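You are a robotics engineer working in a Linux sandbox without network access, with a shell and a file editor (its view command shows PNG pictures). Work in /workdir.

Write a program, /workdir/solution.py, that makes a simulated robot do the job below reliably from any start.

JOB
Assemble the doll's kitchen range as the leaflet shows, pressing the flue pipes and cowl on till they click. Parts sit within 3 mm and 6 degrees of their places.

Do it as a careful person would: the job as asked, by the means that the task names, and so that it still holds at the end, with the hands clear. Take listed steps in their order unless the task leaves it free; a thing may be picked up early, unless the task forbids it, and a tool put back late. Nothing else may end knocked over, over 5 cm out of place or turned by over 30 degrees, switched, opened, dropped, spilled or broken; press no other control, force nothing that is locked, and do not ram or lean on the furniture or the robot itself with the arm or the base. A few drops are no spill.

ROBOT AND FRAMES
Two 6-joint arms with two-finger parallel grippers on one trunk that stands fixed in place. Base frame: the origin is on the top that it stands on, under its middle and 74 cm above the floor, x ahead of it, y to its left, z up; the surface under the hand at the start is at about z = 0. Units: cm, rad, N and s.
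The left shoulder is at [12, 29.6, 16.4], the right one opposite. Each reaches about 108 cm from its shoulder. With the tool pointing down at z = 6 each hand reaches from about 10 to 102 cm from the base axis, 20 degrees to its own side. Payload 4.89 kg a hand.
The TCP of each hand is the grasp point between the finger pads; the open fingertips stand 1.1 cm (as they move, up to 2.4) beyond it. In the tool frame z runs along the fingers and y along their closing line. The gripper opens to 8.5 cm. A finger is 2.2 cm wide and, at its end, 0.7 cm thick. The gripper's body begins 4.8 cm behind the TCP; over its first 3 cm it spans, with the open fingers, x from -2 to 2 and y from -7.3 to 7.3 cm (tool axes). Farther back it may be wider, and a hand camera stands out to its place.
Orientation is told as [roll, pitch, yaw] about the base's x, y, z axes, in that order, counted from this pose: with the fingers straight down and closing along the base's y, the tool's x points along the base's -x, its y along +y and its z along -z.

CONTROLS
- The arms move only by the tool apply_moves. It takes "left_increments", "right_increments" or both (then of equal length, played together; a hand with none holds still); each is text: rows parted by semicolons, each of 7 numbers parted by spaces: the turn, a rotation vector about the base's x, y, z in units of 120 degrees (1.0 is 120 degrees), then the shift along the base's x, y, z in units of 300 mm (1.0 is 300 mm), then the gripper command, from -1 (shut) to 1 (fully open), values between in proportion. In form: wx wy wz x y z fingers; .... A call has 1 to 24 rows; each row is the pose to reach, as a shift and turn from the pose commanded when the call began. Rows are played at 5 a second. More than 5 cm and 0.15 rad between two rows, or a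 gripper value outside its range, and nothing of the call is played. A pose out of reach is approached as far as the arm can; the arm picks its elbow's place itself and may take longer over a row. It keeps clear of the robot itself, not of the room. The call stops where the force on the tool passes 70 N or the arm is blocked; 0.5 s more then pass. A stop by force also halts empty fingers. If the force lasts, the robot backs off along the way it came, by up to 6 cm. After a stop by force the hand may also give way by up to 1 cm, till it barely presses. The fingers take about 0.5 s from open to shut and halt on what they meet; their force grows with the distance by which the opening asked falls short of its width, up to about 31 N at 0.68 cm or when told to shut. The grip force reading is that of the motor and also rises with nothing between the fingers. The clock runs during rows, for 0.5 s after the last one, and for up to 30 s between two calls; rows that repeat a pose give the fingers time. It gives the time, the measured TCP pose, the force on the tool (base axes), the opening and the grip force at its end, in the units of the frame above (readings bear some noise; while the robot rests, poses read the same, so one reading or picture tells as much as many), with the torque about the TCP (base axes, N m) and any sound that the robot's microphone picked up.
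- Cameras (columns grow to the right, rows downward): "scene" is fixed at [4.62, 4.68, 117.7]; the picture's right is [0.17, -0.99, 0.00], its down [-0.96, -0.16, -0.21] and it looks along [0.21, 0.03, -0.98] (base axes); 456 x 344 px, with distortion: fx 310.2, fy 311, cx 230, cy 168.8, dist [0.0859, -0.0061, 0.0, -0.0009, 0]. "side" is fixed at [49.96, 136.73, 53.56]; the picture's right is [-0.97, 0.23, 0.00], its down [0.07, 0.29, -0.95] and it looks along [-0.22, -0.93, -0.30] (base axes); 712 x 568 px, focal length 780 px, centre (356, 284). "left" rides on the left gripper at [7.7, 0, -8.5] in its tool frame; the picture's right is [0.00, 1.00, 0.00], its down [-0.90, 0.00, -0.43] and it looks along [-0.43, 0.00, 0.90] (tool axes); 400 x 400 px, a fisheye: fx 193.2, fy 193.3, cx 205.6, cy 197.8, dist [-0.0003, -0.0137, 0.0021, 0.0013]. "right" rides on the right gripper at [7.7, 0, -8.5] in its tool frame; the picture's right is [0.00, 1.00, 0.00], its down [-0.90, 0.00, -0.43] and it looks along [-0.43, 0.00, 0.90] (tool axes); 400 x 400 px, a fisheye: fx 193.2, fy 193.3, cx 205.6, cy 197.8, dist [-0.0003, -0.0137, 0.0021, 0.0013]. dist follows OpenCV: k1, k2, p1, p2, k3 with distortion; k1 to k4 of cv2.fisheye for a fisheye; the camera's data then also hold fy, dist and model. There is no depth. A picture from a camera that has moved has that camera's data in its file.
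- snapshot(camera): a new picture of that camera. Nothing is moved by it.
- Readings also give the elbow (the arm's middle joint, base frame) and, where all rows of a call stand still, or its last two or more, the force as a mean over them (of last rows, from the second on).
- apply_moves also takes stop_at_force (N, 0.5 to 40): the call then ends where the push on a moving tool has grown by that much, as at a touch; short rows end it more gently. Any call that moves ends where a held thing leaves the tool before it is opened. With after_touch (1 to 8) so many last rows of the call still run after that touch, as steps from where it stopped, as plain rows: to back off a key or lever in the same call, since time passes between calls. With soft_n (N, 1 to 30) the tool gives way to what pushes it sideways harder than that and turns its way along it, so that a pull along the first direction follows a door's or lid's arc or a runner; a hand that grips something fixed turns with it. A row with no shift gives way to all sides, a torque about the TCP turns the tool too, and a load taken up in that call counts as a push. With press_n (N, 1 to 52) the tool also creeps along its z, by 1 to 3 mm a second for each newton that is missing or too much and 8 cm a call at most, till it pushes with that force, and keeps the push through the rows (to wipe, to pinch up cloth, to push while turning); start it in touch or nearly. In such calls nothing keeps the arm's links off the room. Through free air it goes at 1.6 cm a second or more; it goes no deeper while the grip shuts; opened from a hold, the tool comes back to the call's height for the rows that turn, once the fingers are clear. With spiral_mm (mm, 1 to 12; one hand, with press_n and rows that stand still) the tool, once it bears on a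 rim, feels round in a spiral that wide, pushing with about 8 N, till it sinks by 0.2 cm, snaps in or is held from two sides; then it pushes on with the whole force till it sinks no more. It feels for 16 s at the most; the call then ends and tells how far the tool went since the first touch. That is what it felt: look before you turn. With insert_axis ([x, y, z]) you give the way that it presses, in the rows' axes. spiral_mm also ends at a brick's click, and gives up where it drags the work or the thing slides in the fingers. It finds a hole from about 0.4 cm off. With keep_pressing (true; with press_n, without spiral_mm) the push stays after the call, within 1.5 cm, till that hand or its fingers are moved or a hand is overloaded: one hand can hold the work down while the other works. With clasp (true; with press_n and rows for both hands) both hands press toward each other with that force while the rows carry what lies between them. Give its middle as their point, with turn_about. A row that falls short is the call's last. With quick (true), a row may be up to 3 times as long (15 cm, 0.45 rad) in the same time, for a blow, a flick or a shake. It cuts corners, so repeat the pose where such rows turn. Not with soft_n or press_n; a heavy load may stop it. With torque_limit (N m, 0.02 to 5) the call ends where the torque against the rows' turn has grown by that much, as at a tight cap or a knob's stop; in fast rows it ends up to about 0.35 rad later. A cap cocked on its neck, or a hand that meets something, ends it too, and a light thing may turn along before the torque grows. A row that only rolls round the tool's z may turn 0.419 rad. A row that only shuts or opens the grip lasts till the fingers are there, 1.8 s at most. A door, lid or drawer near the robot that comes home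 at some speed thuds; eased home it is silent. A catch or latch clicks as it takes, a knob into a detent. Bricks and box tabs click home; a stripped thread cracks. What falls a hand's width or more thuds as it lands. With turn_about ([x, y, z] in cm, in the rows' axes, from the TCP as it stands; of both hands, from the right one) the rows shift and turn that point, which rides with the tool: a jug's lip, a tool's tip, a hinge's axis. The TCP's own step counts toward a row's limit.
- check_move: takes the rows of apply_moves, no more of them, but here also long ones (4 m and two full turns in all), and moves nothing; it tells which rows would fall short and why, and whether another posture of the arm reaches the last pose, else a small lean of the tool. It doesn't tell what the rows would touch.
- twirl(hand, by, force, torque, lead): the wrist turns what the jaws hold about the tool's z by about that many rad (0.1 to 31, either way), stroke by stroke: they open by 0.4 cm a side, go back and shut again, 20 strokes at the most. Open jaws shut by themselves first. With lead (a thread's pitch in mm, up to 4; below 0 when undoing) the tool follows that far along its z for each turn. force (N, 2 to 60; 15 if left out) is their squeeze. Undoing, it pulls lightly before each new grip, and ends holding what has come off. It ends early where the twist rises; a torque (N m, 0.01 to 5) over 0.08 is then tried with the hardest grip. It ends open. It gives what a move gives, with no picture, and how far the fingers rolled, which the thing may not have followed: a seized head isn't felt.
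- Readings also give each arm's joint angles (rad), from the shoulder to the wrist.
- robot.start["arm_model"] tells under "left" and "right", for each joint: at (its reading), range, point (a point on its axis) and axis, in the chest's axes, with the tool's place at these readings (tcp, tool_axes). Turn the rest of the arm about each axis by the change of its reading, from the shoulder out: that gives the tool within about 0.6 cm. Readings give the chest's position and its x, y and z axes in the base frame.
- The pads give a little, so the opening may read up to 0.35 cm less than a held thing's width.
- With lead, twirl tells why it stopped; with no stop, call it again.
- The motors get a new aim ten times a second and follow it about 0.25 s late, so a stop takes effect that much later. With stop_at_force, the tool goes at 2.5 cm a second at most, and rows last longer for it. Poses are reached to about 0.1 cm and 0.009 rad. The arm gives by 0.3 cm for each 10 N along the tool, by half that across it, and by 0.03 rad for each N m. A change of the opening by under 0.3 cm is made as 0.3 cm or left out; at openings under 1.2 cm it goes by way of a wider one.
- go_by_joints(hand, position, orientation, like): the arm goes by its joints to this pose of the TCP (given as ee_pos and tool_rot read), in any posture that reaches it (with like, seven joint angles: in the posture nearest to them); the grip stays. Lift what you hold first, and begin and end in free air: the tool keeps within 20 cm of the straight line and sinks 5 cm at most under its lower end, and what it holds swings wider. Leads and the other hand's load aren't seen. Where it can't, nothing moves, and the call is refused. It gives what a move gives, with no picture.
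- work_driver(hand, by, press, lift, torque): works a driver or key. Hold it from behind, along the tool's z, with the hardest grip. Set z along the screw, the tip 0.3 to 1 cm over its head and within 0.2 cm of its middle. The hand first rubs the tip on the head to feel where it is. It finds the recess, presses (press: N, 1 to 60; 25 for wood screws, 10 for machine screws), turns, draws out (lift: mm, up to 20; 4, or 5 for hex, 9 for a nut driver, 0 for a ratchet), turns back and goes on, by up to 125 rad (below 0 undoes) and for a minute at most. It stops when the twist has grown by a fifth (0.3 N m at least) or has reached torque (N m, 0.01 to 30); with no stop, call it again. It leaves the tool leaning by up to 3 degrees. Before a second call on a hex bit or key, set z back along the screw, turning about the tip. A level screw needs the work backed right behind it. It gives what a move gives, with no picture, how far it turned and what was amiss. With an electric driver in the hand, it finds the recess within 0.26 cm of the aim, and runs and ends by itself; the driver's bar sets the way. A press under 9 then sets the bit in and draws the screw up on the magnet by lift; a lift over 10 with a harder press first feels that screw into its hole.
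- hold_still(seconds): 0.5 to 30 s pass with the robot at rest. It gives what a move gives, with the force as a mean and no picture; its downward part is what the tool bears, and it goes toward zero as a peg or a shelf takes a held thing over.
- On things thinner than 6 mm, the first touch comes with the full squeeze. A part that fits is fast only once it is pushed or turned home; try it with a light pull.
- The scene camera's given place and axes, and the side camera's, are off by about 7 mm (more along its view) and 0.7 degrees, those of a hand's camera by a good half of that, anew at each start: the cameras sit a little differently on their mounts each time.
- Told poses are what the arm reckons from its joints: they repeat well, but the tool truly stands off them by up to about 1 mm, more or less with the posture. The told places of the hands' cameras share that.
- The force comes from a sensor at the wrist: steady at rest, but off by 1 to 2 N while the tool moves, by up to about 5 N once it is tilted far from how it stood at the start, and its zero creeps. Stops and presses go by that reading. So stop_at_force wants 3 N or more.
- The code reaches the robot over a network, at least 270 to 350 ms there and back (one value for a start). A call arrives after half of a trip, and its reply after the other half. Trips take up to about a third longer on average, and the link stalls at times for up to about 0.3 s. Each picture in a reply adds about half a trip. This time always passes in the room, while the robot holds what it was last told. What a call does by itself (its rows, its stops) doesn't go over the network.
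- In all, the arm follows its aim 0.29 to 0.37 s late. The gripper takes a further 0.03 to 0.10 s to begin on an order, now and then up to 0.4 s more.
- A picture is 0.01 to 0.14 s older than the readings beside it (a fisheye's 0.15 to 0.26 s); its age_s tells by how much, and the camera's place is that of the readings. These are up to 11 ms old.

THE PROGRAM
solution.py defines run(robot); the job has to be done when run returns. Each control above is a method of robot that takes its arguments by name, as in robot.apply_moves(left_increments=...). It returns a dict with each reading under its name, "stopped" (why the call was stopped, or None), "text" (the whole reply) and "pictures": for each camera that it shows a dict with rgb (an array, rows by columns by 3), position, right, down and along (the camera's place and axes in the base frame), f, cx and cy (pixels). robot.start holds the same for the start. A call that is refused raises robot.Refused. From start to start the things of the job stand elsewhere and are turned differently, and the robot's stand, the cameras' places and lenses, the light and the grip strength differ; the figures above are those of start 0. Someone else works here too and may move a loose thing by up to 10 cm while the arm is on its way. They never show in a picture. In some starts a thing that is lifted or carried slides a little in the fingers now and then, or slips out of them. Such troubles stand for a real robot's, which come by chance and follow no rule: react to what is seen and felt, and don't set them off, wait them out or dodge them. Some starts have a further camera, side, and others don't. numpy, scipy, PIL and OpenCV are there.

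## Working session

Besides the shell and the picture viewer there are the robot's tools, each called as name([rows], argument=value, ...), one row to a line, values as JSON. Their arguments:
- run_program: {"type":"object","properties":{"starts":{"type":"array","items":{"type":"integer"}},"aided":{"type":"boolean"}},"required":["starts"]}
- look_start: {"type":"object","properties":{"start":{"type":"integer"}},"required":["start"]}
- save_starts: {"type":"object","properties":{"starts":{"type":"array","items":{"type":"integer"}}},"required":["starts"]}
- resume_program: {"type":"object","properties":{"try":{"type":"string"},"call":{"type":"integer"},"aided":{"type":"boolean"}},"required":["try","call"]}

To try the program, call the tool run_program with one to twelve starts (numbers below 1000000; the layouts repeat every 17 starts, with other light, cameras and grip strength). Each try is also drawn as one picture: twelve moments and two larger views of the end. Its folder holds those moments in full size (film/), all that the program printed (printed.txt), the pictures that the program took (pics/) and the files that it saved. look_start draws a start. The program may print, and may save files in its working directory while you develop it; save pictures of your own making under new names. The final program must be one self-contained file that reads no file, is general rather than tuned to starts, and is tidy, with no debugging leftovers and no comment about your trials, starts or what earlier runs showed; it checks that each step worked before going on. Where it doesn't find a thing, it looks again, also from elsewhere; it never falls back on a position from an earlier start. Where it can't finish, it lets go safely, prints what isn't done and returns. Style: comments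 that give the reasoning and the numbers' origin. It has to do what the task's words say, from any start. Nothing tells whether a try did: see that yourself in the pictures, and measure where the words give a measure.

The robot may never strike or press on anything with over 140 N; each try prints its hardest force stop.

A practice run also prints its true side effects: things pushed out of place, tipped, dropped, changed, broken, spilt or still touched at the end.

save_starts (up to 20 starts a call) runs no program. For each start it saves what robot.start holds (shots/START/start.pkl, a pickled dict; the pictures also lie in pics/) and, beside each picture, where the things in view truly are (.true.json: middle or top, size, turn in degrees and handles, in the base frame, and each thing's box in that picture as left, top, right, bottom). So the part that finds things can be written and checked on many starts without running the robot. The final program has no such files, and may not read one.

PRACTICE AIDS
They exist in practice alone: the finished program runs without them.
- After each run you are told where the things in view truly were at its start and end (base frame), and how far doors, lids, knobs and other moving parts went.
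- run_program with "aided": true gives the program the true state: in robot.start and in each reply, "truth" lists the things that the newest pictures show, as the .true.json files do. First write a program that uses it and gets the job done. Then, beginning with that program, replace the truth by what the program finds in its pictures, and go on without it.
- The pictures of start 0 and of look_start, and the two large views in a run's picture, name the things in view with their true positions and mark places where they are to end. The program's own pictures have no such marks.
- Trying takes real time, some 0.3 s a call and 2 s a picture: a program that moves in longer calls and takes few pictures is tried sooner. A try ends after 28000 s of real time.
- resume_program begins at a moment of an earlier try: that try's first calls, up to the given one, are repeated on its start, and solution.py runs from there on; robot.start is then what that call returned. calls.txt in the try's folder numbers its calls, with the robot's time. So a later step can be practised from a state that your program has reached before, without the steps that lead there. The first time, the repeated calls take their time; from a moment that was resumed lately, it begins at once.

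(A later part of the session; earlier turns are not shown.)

```bash
cd /workdir; cat src/40_robot.py src/50_space.py src/55_world.py
```

```text
# --------------------------------------------------------------------------
# The robot: its hands, its arms and the calls that move them.
# --------------------------------------------------------------------------

class Trouble(Exception):
    """A step went wrong in a way that a new look and a new try may mend."""


WIDE = 8.52  # the jaws' full opening
MOUNT = pose([7.68, 0, -8.45], np.array([[0, 1, 0], [-0.9028, 0, -0.43], [-0.43, 0, 0.9028]]).T)


def finger_tip(opening):
    """How far the fingertips stand beyond the TCP: they swing on links of 5.75 cm."""
    return np.sqrt(5.749 ** 2 - (opening / 2 - 0.57) ** 2) - 3.3


def finger_links(opening):
    """The three links behind the finger on the +y side, as ends in (y, z), and their half width in x."""
    h, joint = opening / 2, finger_tip(opening) - 4.45
    elbow = (h + 2.35, joint - 0.35)
    return [((h + 1.3, joint + 0.25), elbow, 1.3), ((1.27, -7.8), (h + 0.75, joint), 1.95),
            ((h + 2.5, joint - 0.65), (5.5 + 0.17 * h, -6.35 - 0.55 * h), 1.3)]


@lru_cache(maxsize=None)
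def hand_shape(opening):
    """The hand in its tool frame. The steps on a finger's back were found by touch."""
    solids = [Box((-2, 2), (-3.6, 3.6), (-7.8, -4.8), "robot"), Cone((-16, -7.8), (4.2, 4.2), "robot"),
              Box((-5.6, -3), (-2, 2), (-11, -7), "robot"), Box((-1.4, 1.4), (-1.4, 1.4), (-2.7, -0.1), "robot", MOUNT)]
    for side in (np.eye(4), pose(rotation=about(Z, 180))):
        tip = side @ pose([0, opening / 2, finger_tip(opening)])
        solids += [Box((-1.1, 1.1), (0, 0.68), (-3.75, 0), "robot", tip),
                   Box((-0.75, 0.75), (0.68, 1.08), (-3.9, -0.55), "robot", tip),
                   Box((-0.75, 0.75), (1.08, 1.38), (-3.9, -0.85), "robot", tip)]
        for a, b, half in finger_links(opening):
            a, b = np.array([0, *a]), np.array([0, *b])
            solids.append(Box((-half, half), (-0.55, 0.55), (-0.45, np.linalg.norm(b - a) + 0.45), "robot",
                              side @ pose(a, about(X, np.degrees(np.arctan2(a[1] - b[1], b[2] - a[2]))))))
    return Shape(solids, step=0.25)


def beads(a, b, count, radius):
    """A row of balls, each as x, y, z and radius."""
    share = np.linspace(0, 1, count)[:, None]
    return np.column_stack([np.asarray(a) * (1 - share) + np.asarray(b) * share, np.full(count, radius)])


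def moved_balls(a, balls):
    return np.column_stack([apply(a, balls[:, :3]), balls[:, 3]])


@lru_cache(maxsize=None)
def hand_balls(opening):
    """A rougher and slightly larger hand, for ways through the air."""
    h, tip = opening / 2, finger_tip(opening)
    balls = [beads((0, 0, -8.5), (0, 0, -14), 3, 4.0), beads((-4.3, 0, -8), (-4.3, 0, -10), 2, 2.0),
             beads((8.2, 0, -9.6), (5.5, 0, -10.8), 2, 2.1)]
    for s, x in itertools.product((-1, 1), (-0.55, 0.55)):
        balls.append(beads((x, s * (h + 0.55), tip - 0.55), (x, s * (h + 0.7), tip - 3.3), 4, 0.8))
        balls += [beads((2 * x, s * a[0], a[1]), (2 * x, s * b[0], b[1]), 3, 0.9) for a, b, _ in finger_links(opening)]
    return np.vstack(balls)


def ball_gaps(a, b):
    """Least gap between balls a (..., n, 4) and balls b (..., m, 4)."""
    squares = sum((a[..., :, None, i] - b[..., None, :, i]) ** 2 for i in range(3))
    return (np.sqrt(squares) - a[..., :, None, 3] - b[..., None, :, 3]).min(axis=(-1, -2))


# The camera mast as the controller keeps clear of it, found with check_move.
POLE = np.vstack([beads((0, 0, 1), (0, 0, 7), 3, 3.8), beads((0, 0, 9), (-15, 0, 82), 26, 2.2)])


class Kinematics:
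    """Closed-form kinematics of one arm, in the posture that it starts in.
    The lengths are those between the axes of robot.start["arm_model"]."""

    UPPER, FORE, OFFSET, WRIST, TOOL, SHOULDER = 42.5, 39.2, 13.4, 10.0, 24.2, 13.8

    def __init__(self, name, start):
        model = start["arm_model"][name]
        self.side = 1.0 if name == "right" else -1.0
        self.base = np.array(start["chest position"]) + model["point"][0]
        self.limits = np.delete(np.array(model["range"]), 2, axis=0)
        self.limits[2, 0], self.limits[4] = 0.3, (0.35, np.pi - 0.35)  # away from the stretched elbow and wrist

    def bearings(self, heading):
        cosine, sine = np.cos(heading), np.sin(heading)
        return np.array([cosine, sine, 0]), self.side * np.array([-sine, cosine, 0])

    def chain(self, q):
        ahead, across = self.bearings(self.side * q[0])

        def leaning(a):
            return np.sin(a) * ahead + np.cos(a) * Z

        elbow = self.base + self.UPPER * leaning(q[1])
        wrist = elbow + self.FORE * leaning(q[1] + q[2])
        link = leaning(q[1] + q[2] - q[3] + np.pi / 2)
        z = np.sin(q[4]) * leaning(q[1] + q[2] - q[3] + np.pi) + np.cos(q[4]) * across
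        x = turn(self.side * q[5] * z) @ -link
        position = wrist + self.OFFSET * across + self.WRIST * link + self.TOOL * z
        return pose(position, np.column_stack([x, cross(z, x), z])), across, elbow, wrist, link

    def forward(self, q):
        return self.chain(q)[0]

    def balls(self, q):
        """The tool's pose and the arm as balls: 0-2 the foot, 3-14 the shoulder
        and upper arm, 15-27 the elbow and forearm, 28-38 the wrist."""
        tool, across, elbow, wrist, link = self.chain(q)
        base, z, second = self.base, tool[:3, 2], wrist + self.OFFSET * across
        third = second + self.WRIST * link
        return tool, np.vstack([
            beads(base - 14 * Z, base + 2 * Z, 3, 6.7), beads(base + 4 * across, base + 15.8 * across, 3, 6.0),
            beads(base + self.SHOULDER * across, elbow + self.SHOULDER * across, 9, 5.3),
            beads(elbow + 2 * across, elbow + 15 * across, 3, 5.9), beads(elbow, wrist, 10, 4.3),
            beads(wrist - 2 * across, second - across, 4, 4.4), beads(second - link, third, 3, 4.6),
            beads(third - 2 * z, third + 9 * z, 4, 4.2)])

    def solve(self, tool, margin=0.05):
        """The joint angles of a pose, or None where it is out of reach."""
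        s, z = self.side, tool[:3, 2]
        third = tool[:3, 3] - self.TOOL * z - self.base
        radius = np.hypot(third[0], third[1])
        if radius < self.OFFSET + 2:
            return None
        heading = np.arctan2(third[1], third[0]) - s * np.arcsin(self.OFFSET / radius)
        ahead, across = self.bearings(heading)
        link = s * unit(cross(z, across))
        wrist = third - self.WRIST * link
        out, up = wrist @ ahead, wrist[2]
        cosine = (out ** 2 + up ** 2 - self.UPPER ** 2 - self.FORE ** 2) / (2 * self.UPPER * self.FORE)
        if abs(cosine) > 0.995:
            return None
        bend = np.arccos(cosine)
        lean = np.arctan2(out, up) - np.arctan2(self.FORE * np.sin(bend), self.UPPER + self.FORE * cosine)
        pitch = lean + bend + np.pi / 2 - np.arctan2(link @ ahead, link[2])
        pitch = (pitch - self.limits[3, 0]) % (2 * np.pi) + self.limits[3, 0]
        roll = s * np.arctan2(cross(-link, tool[:3, 0]) @ z, -link @ tool[:3, 0])
        q = np.array([s * heading, lean, bend, pitch, np.arccos(np.clip(z @ across, -1, 1)), roll])
        return q if np.all((q > self.limits[:, 0] + margin) & (q < self.limits[:, 1] - margin)) else None


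class Arm:
    # Where an arm waits while the other works: the left turns its shoulder
    # away from the parts; the right has the wall beside it and can't.
    PARKED = {"left": (-2.6, -0.2, 1.6, 1.4, np.pi / 2, 0), "right": (-0.55, -0.3, 1.75, 1.45, np.pi / 2, 0)}

    def __init__(self, robot, name):
        self.robot, self.name = robot, name
        self.kinematics = Kinematics(name, robot.start)
        self.parked = self.kinematics.forward(self.PARKED[name])
        self.parked_balls = self.balls(self.parked, WIDE)
        self.mount = MOUNT  # the camera on the tool, until it is calibrated
        self.read(robot.start)
        self.aim = self.tool  # the commanded pose, which the rows count from
        self.opening = WIDE  # as commanded
        self.load = None  # the part in the jaws and its pose in the tool frame
        self.other = None

    def read(self, reply):
        rotation = Rotation.from_euler("xyz", reply[self.name + "_tool_rot"]).as_matrix() @ DOWN
        self.tool = pose(reply[self.name + "_ee_pos"], rotation)
        self.width = reply[self.name + "_width"]
        self.force = np.array(reply[self.name + "_ft_force"])
        self.text = reply["text"]

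    def balls(self, tool, opening):
        q = self.kinematics.solve(tool, margin=-0.1)
        return np.vstack([self.kinematics.balls(q)[1], moved_balls(tool, hand_balls(round(opening, 1)))])

    def self_clearance(self, balls):
        """Room that is left before the controller would hold the arm back, for balls
        (..., n, 4) of arm and hand. The margins are those that check_move shows."""
        moving, hand = balls[..., 6:, :], balls[..., 39:, :]
        return np.min([ball_gaps(moving, self.other.parked_balls[:39]) - 3.0, ball_gaps(moving, POLE) - 0.8,
                       ball_gaps(balls[..., 32:, :], balls[..., :15, :]) - 3.2,
                       ball_gaps(hand, balls[..., 18:27, :]) - 2.5], axis=0)

    def play(self, rows, **options):
        """Moves the tool through poses. Tells whether a touch stopped it."""
        for first in range(0, len(rows), 24):
            chunk = rows[first:first + 24]
            numbers = [[*turn_vector(row[:3, :3] @ self.aim[:3, :3].T) / np.radians(120),
                        *(row[:3, 3] - self.aim[:3, 3]) / 30, 2 * self.opening / WIDE - 1] for row in chunk]
            text = "; ".join(" ".join(f"{value:.5f}" for value in row) for row in numbers)
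            reply = self.robot.apply_moves(**{self.name + "_increments": text}, **options)
            self.read(reply)
            stopped, short = reply["stopped"], "out of reach" in self.text
            self.aim = self.tool if stopped or short else chunk[-1]
            if stopped and "stop_at_force" in options and "force on the tool changed" in stopped:
                return True
            if stopped or short and gap(self.tool, chunk[-1])[0] > 0.3:
                raise Trouble(stopped or f"the {self.name} arm fell short")
        return False

    def line(self, target, step=1.5, **options):
        """Goes straight to a pose; a last row at rest lets the arm catch up."""
        distance, degrees = gap(self.aim, target)
        count = int(max(1, np.ceil(distance / step), np.ceil(degrees / 6)))
        return self.play([between(self.aim, target, i / count) for i in range(1, count + 1)] + [target], **options)

    def home_in(self, target, lead):
        """Comes to a pose over the last stretch `lead`. The joints stick and leave the tool up
        to 0.5 mm and 0.4 degrees off, so it moves on in steps, each aimed off by what was missing."""
        self.line(shifted(target, -lead))
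        for share in (1, 2 / 3, 1 / 3):
            missing = twist(self.tool, shifted(target, -share * lead), np.zeros(3))
            self.play([twisted(shifted(self.aim, lead / 3), 0.7 * missing, np.zeros(3))] * 2)
            trace(missing)

    def feel(self, direction, distance, force=4, slow=(0, 0.6)):
        """Moves until it touches, and tells whether it did. A stop comes 0.3 s late, so on
        the first and last stretch that are to be slow, rows of 1 mm keep the overshoot at 5 N."""
        stops = [0.0]
        while stops[-1] < distance:
            stops.append(min(distance, stops[-1] + (0.1 if not slow[0] <= stops[-1] <= distance - slow[1] - 0.4 else 0.4)))
        return self.play([shifted(self.aim, direction * stop) for stop in stops[1:] + stops[-1:]], stop_at_force=force)

    def set_jaws(self, opening):
        self.opening = float(np.clip(opening, 0, WIDE))
        self.play([self.aim] * 2)


# --------------------------------------------------------------------------
# Free space. An obstacle is a shape with its pose in the base frame.
# --------------------------------------------------------------------------

TABLE = Shape([Box((-10, 74), (-60, 75), (-5, 0), "table")], step=20)
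CRUISE = 5.3  # above the tallest loose part, wherever someone may have put it


def distances(obstacles, points, reach):
    """Distance from points (n, 3) to the nearest obstacle, as far as a reach."""
    result = np.full(len(points), float(reach))
    for shape, at in obstacles:
        local = (points - at[:3, 3]) @ at[:3, :3]
        near = np.all((local > shape.low - reach) & (local < shape.high + reach), axis=1)
        if near.any():
            result[near] = np.minimum(result[near], shape.distance(local[near]))
    return result


def ball_clearance(obstacles, balls):
    """Least gap to the obstacles, for balls (..., n, 4)."""
    flat = balls.reshape(-1, 4)
    return (distances(obstacles, flat[:, :3], 8) - flat[:, 3]).reshape(balls.shape[:-1]).min(axis=-1)


def is_clear(obstacles, shape, at, margin):
    """Whether a shape keeps a margin from obstacles. Solids first meet with an
    edge of one of them, so the edges of each are tried against the other."""
    skin, centre = apply(at, shape.skin), apply(at, shape.centre)
    for other, place in obstacles:
        local = apply(inverse(place), centre)
        if np.linalg.norm(local - np.clip(local, other.low, other.high)) > shape.radius + margin:
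            continue
        if distances([(other, place)], skin, margin + 0.01).min() < margin:
            return False
        if distances([(shape, at)], apply(place, other.skin), margin + 0.01).min() < margin:
            return False
    return True


def can_stand(arm, tool, opening, obstacles):
    """Whether the arm reaches a pose, clear of the robot and with its links clear of the room."""
    if arm.kinematics.solve(tool) is None:
        return False
    balls = arm.balls(tool, opening)
    return arm.self_clearance(balls) > 0 and ball_clearance(obstacles, balls[6:39]) > 1.5


def load_balls(arm):
    """The held part as small balls in the tool frame."""
    if arm.load is None:
        return np.zeros((0, 4))
    part, held = arm.load
    points = apply(held, part.shape.skin[::max(1, len(part.shape.skin) // 40)])
    return np.column_stack([points, np.full(len(points), 0.3)])


def leg(arm, a, b):
    """Closely spaced poses from a to b: straight if only the height differs, else by the joints."""
    qa, qb = arm.kinematics.solve(a, -0.1), arm.kinematics.solve(b, -0.1)
    if qa is None or qb is None:
        return None
    distance, degrees = gap(a, b)
    if degrees < 0.1 and np.linalg.norm(a[:2, 3] - b[:2, 3]) < 0.01:
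        return [between(a, b, share) for share in np.linspace(0, 1, int(distance / 0.7) + 2)]
    count = int(max(distance / 0.7, np.abs(qb - qa).max() / 0.03, abs(qb[0] - qa[0]) / 0.015)) + 2
    return [a] + [arm.kinematics.forward(q) for q in np.linspace(qa, qb, count)[1:-1]] + [b]


def is_free_way(arm, poses, obstacles):
    """The arm lags and cuts corners, so it needs 1.5 cm of room; less only near ends that have less."""
    poses = poses[:-1:2] + poses[-1:]
    if any(arm.kinematics.solve(p, 0) is None for p in poses[1:]):
        return False
    load = load_balls(arm)
    balls = np.array([np.vstack([arm.balls(p, arm.width), moved_balls(p, load)]) for p in poses])
    moves = np.diff(balls[:, 39:, :3], axis=0)
    gone, flat = (np.insert(np.cumsum(np.linalg.norm(moves[..., :n], axis=2).max(axis=1)), 0, 0) for n in (3, 2))

    def keeps(clearance, margin, slope, rise):
        """The room that is asked for grows from each end, after a first rise."""
        ramps = [clearance[end] + slope * np.maximum(abs(gone - gone[end]) - rise, abs(flat - flat[end])) for end in (0, -1)]
        return np.all(clearance >= np.minimum(margin, np.minimum(*ramps)) - 0.15)

    return (keeps((balls[:, 39:, 2] - balls[:, 39:, 3]).min(axis=1), CRUISE, 1.0, np.inf)
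            and keeps(ball_clearance(obstacles, balls[:, 6:]), 1.5, 0.3, 6)
            and keeps(arm.self_clearance(balls[:, :len(balls[0]) - len(load)]), 0.5, 0, 0))


def rows_along(poses):
    """Rows within the limits of apply_moves, shorter towards both ends of a leg."""
    rows, last = [], poses[0]
    for here, following in zip(poses[1:], poses[2:]):
        to_end = min(gap(here, end)[0] + gap(here, end)[1] / 6 for end in (poses[0], poses[-1]))
        distance, degrees = gap(last, following)
        if distance > min(4.4, 1.8 + 0.7 * to_end) or degrees > 8.2:
            rows.append(here)
            last = here
    return rows + [poses[-1]]


def find_way(arm, target, obstacles):
    """Rows to a pose: over the lowest height that is free, else by a detour."""
    start, random = arm.aim, np.random.default_rng(0)
    for attempt in range(40):
        height = min(start[2, 3], target[2, 3]) + (0, 3, 6, 10, 14, 19)[attempt % 6]
        stops = [start, *(shifted(end, Z * max(0, height - end[2, 3])) for end in (start, target)), target]
        if attempt >= 6:
            ends = [arm.kinematics.solve(p, -0.1) for p in stops[1:3]]
            if ends[0] is None or ends[1] is None:
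                continue
            middle = arm.kinematics.forward((ends[0] + ends[1]) / 2)
            middle = pose([random.uniform(20, 40), middle[1, 3] + random.uniform(-15, 15), random.uniform(16, 30)],
                          swing(middle[:3, 2], -Z) @ middle[:3, :3])
            stops.insert(2, middle)
        legs = [leg(arm, a, b) for a, b in zip(stops, stops[1:]) if max(gap(a, b)) > 0.01]
        if None not in legs and (not legs or is_free_way(arm, sum(legs, []), obstacles)):
            return sum(map(rows_along, legs), []) + [target]
    return None


def viewpoints(arm, point, distance, toward, obstacles):
    """Poses from which the hand's camera sees a point, unhidden and above the
    fingers in its picture. Those from the given direction and near the hand come first."""
    q, options = arm.kinematics.solve(arm.aim, -0.1), []
    hiding = [thing for thing in obstacles if distances([thing], point[None], 2)[0] > 1.5]
    slants = [np.eye(3)] + [about(Z, a) @ about(Y, b) for b in (15, 30, 45) for a in range(0, 360, 45)]
    for slant, roll, farther in itertools.product(slants, range(0, 360, 30), (0, 5, 12)):
        axes = swing(Z, toward) @ slant @ about(Z, roll) @ DOWN
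        eye = point - (distance + farther) * axes[:, 2]
        tool = pose(eye - axes @ arm.mount[:3, 3], axes)
        joints = arm.kinematics.solve(tool, 0.1) if axes[2, 2] < -0.45 else None
        if joints is not None:
            cost = angle(-axes[:, 2], toward) / 10 + farther / 3 + 0.5 * np.abs(joints - q).sum()
            options.append((cost, eye, tool))
    for _, eye, tool in sorted(options, key=lambda option: option[0]):
        if not can_stand(arm, tool, WIDE, obstacles):
            continue
        balls = arm.balls(tool, arm.width)
        sight = beads(point + 2.5 * unit(eye - point), eye, 16, 0.7)
        if (arm.self_clearance(balls) > 1.5 and ball_clearance(obstacles, balls[39:]) > 1.2 and ball_clearance(hiding, sight) > 0
                and ball_gaps(sight, np.vstack([balls[:28], arm.other.parked_balls[:15], POLE[3:]])) > 0.5):
            yield tool


# --------------------------------------------------------------------------
# What is known of where things are.
# --------------------------------------------------------------------------

@lru_cache(maxsize=None)
def rests(part):
    """The ways in which a part can lie on a flat top, as rotations, upright first.
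    It lies steadily where no tilt of 12 degrees would lower its middle."""
    shape = part.shape
    cloud = np.random.default_rng(0).uniform(shape.low, shape.high, (20000, 3))
    hull = ConvexHull(shape.skin - cloud[shape.distance(cloud) < 0].mean(axis=0))
    tilted = np.array([about(Z, a) @ about(Y, 12) @ -Z for a in range(0, 360, 3)])
    found = []
    for *down, depth in sorted(hull.equations, key=lambda face: (face[2] > -0.999, -face[3])):
        if any(np.dot(down, t[:3, :3] @ rest[2]) < -0.9 for rest in found for t in part.turns):
            continue
        if part.order == ROUND:
            down = (np.hypot(*down[:2]), 0, down[2])
        rest = swing(down, -Z)
        if (tilted @ rest @ hull.points[hull.vertices].T).max(axis=1).min() > -depth - 0.003:
            found.append(rest)
    return found


def headings(part, rest):
    """A rest turned about the vertical, in steps that move the part's rim by about a centimetre."""
    span = 360 / part.order if abs(rest[2, 2]) > 0.99 else 360
    return [about(Z, a) @ rest for a in np.linspace(0, span, int(span * part.shape.radius / 55) + 1, endpoint=False)]


class World:
    def __init__(self):
        self.range = None  # the range's pose; it is fixed on the board, but the board can slide
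        self.loose = {}  # the parts that lie about, with their poses
        self.fitted = {}  # the parts in the range, with their poses in it

    def fixed(self):
        room = [(shape, np.eye(4)) for shape in (TABLE, ROOM, MAST, *FEET)]
        if self.range is None:
            return room
        return (room + [(shape, self.range) for shape in (BOARD, RANGE, LEAFLET, *FIXTURES)]
                + [(part.shape, self.range @ at) for part, at in self.fitted.items()])

    def things(self, *but):
        """Everything but the given shapes."""
        things = self.fixed() + [(part.shape, at) for part, at in self.loose.items()]
        return [thing for thing in things if thing[0] not in but]

    def slot_poses(self, part, holder):
        """The poses in which a door can stand in a holder: upright, or on the side that is far from its knob."""
        panel = part.shape.solids[0]
        for roll, flip in itertools.product((0, -90), (0, 180)) if "door" in part.name else ():
            rotation = about(Z, flip) @ about(X, roll)
            _, length, height = np.abs(rotation @ panel.half)
            if 2 * length < HOLDERS[holder]:
                yield self.range @ pose([*holder.centre[:2], height], rotation) @ inverse(panel.at)

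    def holder_of(self, part, at):
        """The holder in which a part stands at a pose, if any."""
        foot = apply(inverse(self.range) @ at, part.shape.solids[0].at[:3, 3])
        return next((holder for holder in HOLDERS if "door" in part.name and abs(at[2, 0]) < 0.2
                     and np.all(np.abs(foot - holder.centre)[:2] < (0.5, 2))), None)

    def ground(self, points):
        """Height of the table, board or plinth under each point."""
        heights = np.zeros(len(points))
        for box in (BOARD.solids[0], RANGE.solids[0]) if self.range is not None else ():
            at = self.range @ box.at
            heights[np.all(np.abs(apply(inverse(at), points)[:, :2]) < box.half[:2], axis=1)] = at[2, 3] + box.half[2]
        return heights

    def laid(self, shape, rotation, point):
        """The pose of a shape that is let down at a point until it touches."""
        at = pose(point - rotation @ shape.centre, rotation)
        skin = apply(at, shape.skin)
        return shifted(at, Z * (self.ground(skin) - skin[:, 2]).max())

    def tilts(self, shape, point, step):
        """A part that lies across the edge of the board or plinth may lean away from it."""
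        ring = np.array([about(Z, a) @ X for a in range(0, 360, 10)])
        heights = self.ground(point + shape.radius * ring)
        if np.ptp(heights) < 0.5:
            return [np.eye(3)]
        return [about(cross(heights @ ring, Z), a) for a in range(0, 52, step)]

    def leanings(self, shape, rotation, point):
        """The tilts at which it lies lowest there, as poses."""
        poses = [self.laid(shape, tilt @ rotation, point) for tilt in self.tilts(shape, point, 2)]
        heights = np.array([apply(at, shape.centre)[2] for at in poses])
        return [poses[i] for i in np.flatnonzero(heights == ndimage.minimum_filter1d(heights, 9))]
```

```bash
cd /workdir; cat src/70_plan.py; cat dev/log.py; cat dev/off.py; cat dev/show.py
```

```text
# --------------------------------------------------------------------------
# Planning: a grasp has to suit both the place where a part lies and the place
# where it goes. Where none does, the part is put down and taken anew.
# --------------------------------------------------------------------------

HOVER = 4.0  # the hand stops so far above a grasp to look
GAPE = 0.6  # the jaws open by so much to let go


class Grasp:
    """The tool's pose in a part's frame."""

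    def __init__(self, part, pinch, lean, flip, bite):
        depth, aside, cost = bite
        y, z = flip * pinch.axis, about(pinch.axis, lean) @ (X if pinch.axis[2] else -Z)
        x = cross(y, z)
        self.part, self.pinch, self.cost = part, pinch, pinch.cost + cost
        self.tool = pose(pinch.point + z * (depth - finger_tip(pinch.width)) + x * aside, np.column_stack([x, y, z]))
        self.tips = np.array([(1.1 * s, (pinch.width / 2 + 0.68) * t, finger_tip(pinch.width), 1) for s in (-1, 1) for t in (-1, 1)])

    def hand(self, wider):
        return hand_shape(round(self.pinch.width + wider, 1))

    def opening(self):
        """For letting go; under 1.2 cm the jaws would go by way of a wider one."""
        return max(self.pinch.width + GAPE, 1.3)

    @cached_property
    def fits(self):
        return (is_clear([(self.part.plain.shape, np.eye(4))], self.hand(0.25), self.tool, 0.04)
                and is_clear([(self.part.shape, np.eye(4))], self.hand(self.pinch.room), self.tool, 0.1))


@lru_cache(maxsize=None)
def grasps(part):
    return [Grasp(part, pinch, lean, flip, bite) for pinch in part.pinches
            for lean, flip, bite in itertools.product(range(0, 360, 15), (1, -1), BITES)]


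def way_back(tool):
    """The open hand comes and goes as steeply as its pads let it."""
    return unit(Z - tool[2, 1] * tool[:3, 1])


class Berth:
    """A place where a part is taken or left: a pose on the ground, or else its seat."""

    def __init__(self, part, world, at=None):
        self.part, self.world, self.at = part, world, at
        # What is measured along with the part may come nearer than what is known from other pictures.
        things = world.things(part.shape)
        apart = [other.shape for other in world.loose] + [s for s in FIXTURES if at is None or s is not world.holder_of(part, at)]
        self.fixed, self.loose = ([thing for thing in things if (thing[0] in apart) == loose] for loose in (False, True))
        self.poses, self.lean, self.is_roomy, self.pose_for = map(
            lru_cache(maxsize=None), (self.poses, self.lean, self.is_roomy, self.pose_for))

    def poses(self, grasp):
        """The part's pose in each of the turns that make no difference to it."""
        at = self.world.range @ self.part.let_go(grasp.pinch) if self.at is None else self.at
        return at @ np.array(self.part.turns)

    def lean(self, grasp):
        """The cost of the tool's lean in each of them, if the wrist and the fingertips are above the ground."""
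        tools = self.poses(grasp) @ grasp.tool
        degrees = np.degrees(np.arccos(np.clip(-tools[:, 2, 2], -1, 1)))
        tips = (grasp.tips @ tools.transpose(0, 2, 1))[..., :3].reshape(-1, 3)
        clear = (tips[:, 2] - self.world.ground(tips)).reshape(len(tools), -1).min(axis=1) > 0.08
        return np.where((degrees < 62) & clear, (degrees / 35) ** 2, np.inf)

    def ways(self, grasp, tool):
        """The ways of the open and the shut hand, as offsets from a pose."""
        out, travel = Z, HOVER
        if self.at is None:
            out, travel = self.world.range[:3, :3] @ self.part.out, self.part.travel - grasp.pinch.short + (1.5 if self.part.out[2] else 0.6)
        return np.outer((0, 0.6, 1.5, HOVER), way_back(tool)), np.outer((0, 0.3, 0.6, 1), travel * out)

    def is_roomy(self, grasp, index):
        at = self.poses(grasp)[index]
        tool = at @ grasp.tool
        wider = grasp.opening() - grasp.pinch.width if self.at is None else grasp.pinch.room
        for way, hand, own in zip(self.ways(grasp, tool), (grasp.hand(wider), grasp.hand(0)), ([(self.part.plain.shape, at)], [])):
            for offset in way:
                there = shifted(tool, offset)
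                if not (is_clear(self.fixed, hand, there, 0.08) and is_clear(self.loose, hand, there, 0.3)
                        and is_clear(own, hand, there, 0.08)):
                    return False
        return True

    def pose_for(self, arm, grasp):
        """The turn of the part in which an arm can best use a grasp here, or None."""
        options, now = [], arm.kinematics.solve(arm.aim, -0.1)
        for index in np.flatnonzero(np.isfinite(self.lean(grasp))):
            q = arm.kinematics.solve(self.poses(grasp)[index] @ grasp.tool, 0.15)
            if q is not None:
                options.append((self.lean(grasp)[index] + abs(q[4] - np.pi / 2) + 0.1 * abs(q[5] - now[5]), index))
        for _, index in sorted(options):
            tool = self.poses(grasp)[index] @ grasp.tool
            ends = [tool] + [shifted(tool, way[-1]) for way in self.ways(grasp, tool)]
            if (grasp.fits and self.is_roomy(grasp, index)
                    and all(can_stand(arm, end, WIDE, self.fixed + self.loose) for end in ends)):
                return self.poses(grasp)[index]
        return None


@dataclass
class Move:
    arm: Arm
    grasp: Grasp
    start: np.ndarray  # the part's poses at both ends, in the range's frame, since the board can slide
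    end: np.ndarray
    final: bool
    cost: float


def transfer(a, b, arms, shunned=()):
    """The cheapest move between two berths. The first arm is preferred, as it is out already."""
    options = [(grasp.cost + a.lean(grasp).min() + b.lean(grasp).min() + 0.4 * rank + 1.5 * shunned.count(grasp), arm, grasp)
               for grasp in grasps(a.part) for rank, arm in enumerate(arms)]
    for cost, arm, grasp in sorted(options, key=lambda option: option[0]):
        if np.isfinite(cost) and b.pose_for(arm, grasp) is not None and a.pose_for(arm, grasp) is not None:
            start, end = (inverse(a.world.range) @ berth.pose_for(arm, grasp) for berth in (a, b))
            return Move(arm, grasp, start, end, b.at is None, cost)
    return None


def free_spots(part, world):
    """The roomiest places on the board behind the range, where both arms reach from all sides."""
    points = apply(world.range, [(x, y, 1) for x in range(9, 19) for y in range(-20, 21)])
    things = [thing for thing in world.things(part.shape) if thing[0] not in (BOARD, TABLE)]
    room = distances(things, points, 12) - 0.08 * np.abs(points[:, 1])
    best = points[room.argmax()]
    return [best, points[np.argmax(room - 20 * (np.linalg.norm(points - best, axis=1) < 8))]]


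def plan_move(part, world, arms, shunned=()):
    """The next move of a part on its way to its seat."""
    here, seat = Berth(part, world, world.loose[part]), Berth(part, world)
    move = transfer(here, seat, arms, shunned)
    if move:
        return move
    poses = [at for holder in HOLDERS for at in world.slot_poses(part, holder)
             if is_clear(here.loose, part.shape, at, 0.02)]
    poses += [world.laid(part.shape, about(Z, a) @ rest, spot) for spot in free_spots(part, world) for rest in rests(part.plain)
              for a in range(0, 360 // part.order if abs(rest[2, 2]) > 0.99 else 360, 45)]
    stops = [Berth(part, world, at) for at in poses]
    goals, routes = [seat], []
    for _ in range(3):  # backwards from the seat, by one more stop each time
        nearer = []
        for stop in stops:
            onward = next(filter(None, (transfer(stop, goal, arms) for goal in goals)), None)
            if onward:
                nearer.append(stop)
                move = transfer(here, stop, arms, shunned)
                if move:
                    routes.append((move.cost + onward.cost, move))
            if len(routes) > 2:
                break
        if routes:
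            return min(routes, key=lambda route: route[0])[1]
        stops, goals = [stop for stop in stops if stop not in nearer], nearer
    raise Trouble(f"no grasp was found for the {part.name}")



# ---- development only
import pickle,time,re,traceback
_S=dict(job=None,shots=[],truth={},t=0)
def _f(v):
    if isinstance(v,(bool,np.bool_,str)) or v is None: return str(v)
    if isinstance(v,np.ndarray) and v.shape==(6,): return '[%.2f %.2f %.2f|%.1f %.1f %.1f]'%(*v[:3],*np.degrees(v[3:]))
    if isinstance(v,(tuple,list,np.ndarray)): return '('+' '.join(_f(x) for x in v)+')'
    return '%.2f'%v if isinstance(v,(float,np.floating)) else str(v)
def note(*a): print('%4d p%d c%d'%(_S['t'],len(_S['shots'])-1,_S.get('calls',0)),' '.join(_f(v) for v in a),flush=True,file=_L)
_L=open('log.txt','w'); _T=open('trace.txt','w')
def trace(m): print(_S['t'],_f(m),file=_T,flush=True)
def sound(arm): return ';'.join(l for l in arm.text.split('\n') if re.search('sound|click|heard|thud',l))
class _Robot:
    def __init__(s,r): s.r=r; s.start=r.start; s.Refused=r.Refused
    def apply_moves(s,**k):
        r=s.r.apply_moves(**k); _S['t']=r['time']; _S['calls']=_S.get('calls',0)+1
        l=[l for l in r['text'].split('\n') if re.search('sound|click|heard|thud',l)]
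        if l: note('SOUND',l)
        if 'out of reach' in r['text']: note('SHORT',[l for l in r['text'].split('\n') if 'out of reach' in l])
        if r['stopped'] and 'force on the tool changed' not in r['stopped']: note('STOP',r['stopped'])
        return r
    def snapshot(s,camera):
        r=s.r.snapshot(camera=camera); _S['last']=r; _S['calls']=_S.get('calls',0)+1
        for t in r.get('truth') or []: _S['truth'][t['name']]=t
        return r
_P=open('shots.pkl','wb')
_init=Picture.__init__
def _picture(self,arm):
    _init(self,arm); j=_S['job']; w=j.world; d=dict(_S['last']['pictures'][arm.name]); d['png']=cv2.imencode('.png',d.pop('rgb'))[1]
    d.update(tag=traceback.extract_stack()[-2].name+'<'+'<'.join(f.name for f in traceback.extract_stack()[-3:-6:-1]),hand=arm.name,tool=arm.tool,width=arm.width,truth=dict(_S['truth']),mount=arm.mount,range=w.range,
             loose={p.name:a for p,a in w.loose.items()},fitted={p.name:a for p,a in w.fitted.items()},load=arm.load and (arm.load[0].name,arm.load[1]))
    _S['shots'].append(d); pickle.dump(d,_P); _P.flush()
    N={'grate':'fire grate','coal':'glowing coal heap','fire door':'fire door panel','oven door':'oven door panel','hob':'hob plate','cover':'hotplate cover','pot':'stew pot','lid':'stew pot lid','kettle':'tiny kettle','long pipe':'long flue pipe','brass pipe':'brass flue pipe','cowl':'flue cowl'}
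    now={t['name']:t for t in _S['last'].get('truth') or []}
    if arm.load and N.get(arm.load[0].name,arm.load[0].name) in now:
        p=arm.load[0]; t=now[N.get(p.name,p.name)]; at=arm.tool@arm.load[1]
        note('   TRUTH held',np.array(t['centre'])-apply(at,p.shape.centre),'tool',(np.array(t['centre'])-apply(at,p.shape.centre))@arm.tool[:3,:3],'tilt',t['tilt'],int(round(angle(at[:3,2],Z))))
    if 'check' in d['tag'] and w.fitted and 'check' in _S['shots'][-2]['tag']:
        p=list(w.fitted)[-1]; t=now.get(N.get(p.name,p.name))
        if t: note('   TRUTH seat',np.array(t['centre'])-apply(w.range,np.add(p.seat,p.shape.centre)),'yaw',t['yaw'],'tilt',t['tilt'])
Picture.__init__=_picture
_jinit=Job.__init__
def _job(self,robot): _jinit(self,robot); _S['job']=self
Job.__init__=_job
_run=run
def run(robot):
    try: _run(_Robot(robot))
    except Exception: print(traceback.format_exc()[-600:]); note(traceback.format_exc())
    finally: note('end; cpu',time.process_time())
# offline helpers: rebuild Picture objects from saved shots
import pickle,glob,time,sys,os
DEBUG=False
def trace(*a): pass
def note(*a):
    if DEBUG: print(*a)
for f in sorted(glob.glob('/workdir/src/*.py')): exec(compile(open(f).read(),f,'exec'))
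from vw import load,sheet
from lay import SH
np.set_printoptions(suppress=True,linewidth=220,precision=3)
RUNS=[d[14:] for d in sorted(glob.glob('/workdir/runs/00[89]_*'))]
NAME={'fire grate':'grate','glowing coal heap':'coal','loaf tin':'loaf tin','ash pan':'ash pan','fire door panel':'fire door','oven door panel':'oven door','hob plate':'hob','hotplate cover':'cover','stew pot':'pot','stew pot lid':'lid','tiny kettle':'kettle','long flue pipe':'long pipe','brass flue pipe':'brass pipe','flue cowl':'cowl'}
class Fake:
    def __init__(s): s.start=pickle.load(open('/workdir/shots/0/start.pkl','rb'))
    def snapshot(s,camera): return dict(pictures={camera:s.d})
def arms():
    r=Fake(); L,R=Arm(r,'left'),Arm(r,'right'); L.other,R.other=R,L; return dict(left=L,right=R)
def pic(A,d):
    a=A[d['hand']]; a.robot.d=d; a.tool=d['tool']; a.width=d['width']; a.other.tool=a.other.parked; p=Picture(a); p.d=d; return p
def pics(run,A,tags):
    return [pic(A,d) for d in load(run) if d['tag'].split(':')[0] in tags]
def draw(p,shape,at,things=(),size=300,gam=.7,pad=10,box=None):
    P,st,strong=p.outline(shape,at,list(things)); uv=p.pixels(P); al=p.pixels(apply(at,shape.skin))
    lo,hi=(al.min(0)-pad,al.max(0)+pad) if box is None else np.array(box,float); c=(lo+hi)/2; z=size/(hi-lo).max()
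    M=np.array([[z,0,size/2-z*c[0]],[0,z,size/2-z*c[1]]])
    im=cv2.warpAffine((255*(p.d['rgb']/255.)**gam).astype(np.uint8),M,(size,size),flags=cv2.INTER_CUBIC)
    for q,s in zip(uv@M[:,:2].T+M[:,2],strong): cv2.circle(im,(int(q[0]*4),int(q[1]*4)),3,(255,0,0) if s else (255,255,0),-1,cv2.LINE_AA,2)
    return im
K=kit(); PARTS={p.name:p for p in K}; TRUE={v:k for k,v in NAME.items()}
def shot(run,i,A=None,cache={}):
    if run not in cache: cache[run]=load(run)
    d=cache[run][i]; A=A or arms()
    if 'rgb' not in d: d['rgb']=cv2.imdecode(d['png'],1)
    A[d['hand']].mount=d['mount']; p=pic(A,d); W=World(); W.range=d['range']
    W.loose={PARTS[n]:a for n,a in d['loose'].items()}; W.fitted={PARTS[n]:a for n,a in d['fitted'].items()}
    p.W=W; p.load=d['load'] and (PARTS[d['load'][0]],d['tool']@d['load'][1]); return p
# show.py run:index[:part] ... -> /tmp/a.png, crops with the believed pose drawn
exec(open('dev/off.py').read())
ims=[]; size=int(os.environ.get('S',300)); cols=int(os.environ.get('C',4))
for a in sys.argv[1:]:
    r,i,*n=a.split(':'); r=[d[14:] for d in glob.glob('/workdir/runs/%03d_start%s'%tuple([int(r.split('/')[0]),r.split('/')[1]]))][0]
    for j in i.split(','):
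        p=shot(r,int(j)); W=p.W
        if n and n[0]=='all': ims.append(cv2.resize((255*(p.d['rgb']/255.)**.7).astype(np.uint8),(size,size),interpolation=cv2.INTER_CUBIC)); continue
        part=PARTS[n[0]] if n else p.load[0]
        at=p.load[1] if p.load and p.load[0] is part else W.loose[part] if part in W.loose else W.range@W.fitted.get(part,pose(part.seat))
        im=draw(p,part.shape,at,W.things(part.shape),size=size,pad=int(os.environ.get('P',20))); cv2.putText(im,j,(3,14),0,.5,(0,255,0),1); ims.append(im)
        t=p.d['truth'].get(TRUE[part.name]); print(r,j,p.d['tag'],t and (t['centre'],t['yaw'],t['tilt']))
sheet(ims,cols,'/tmp/a.png')
```

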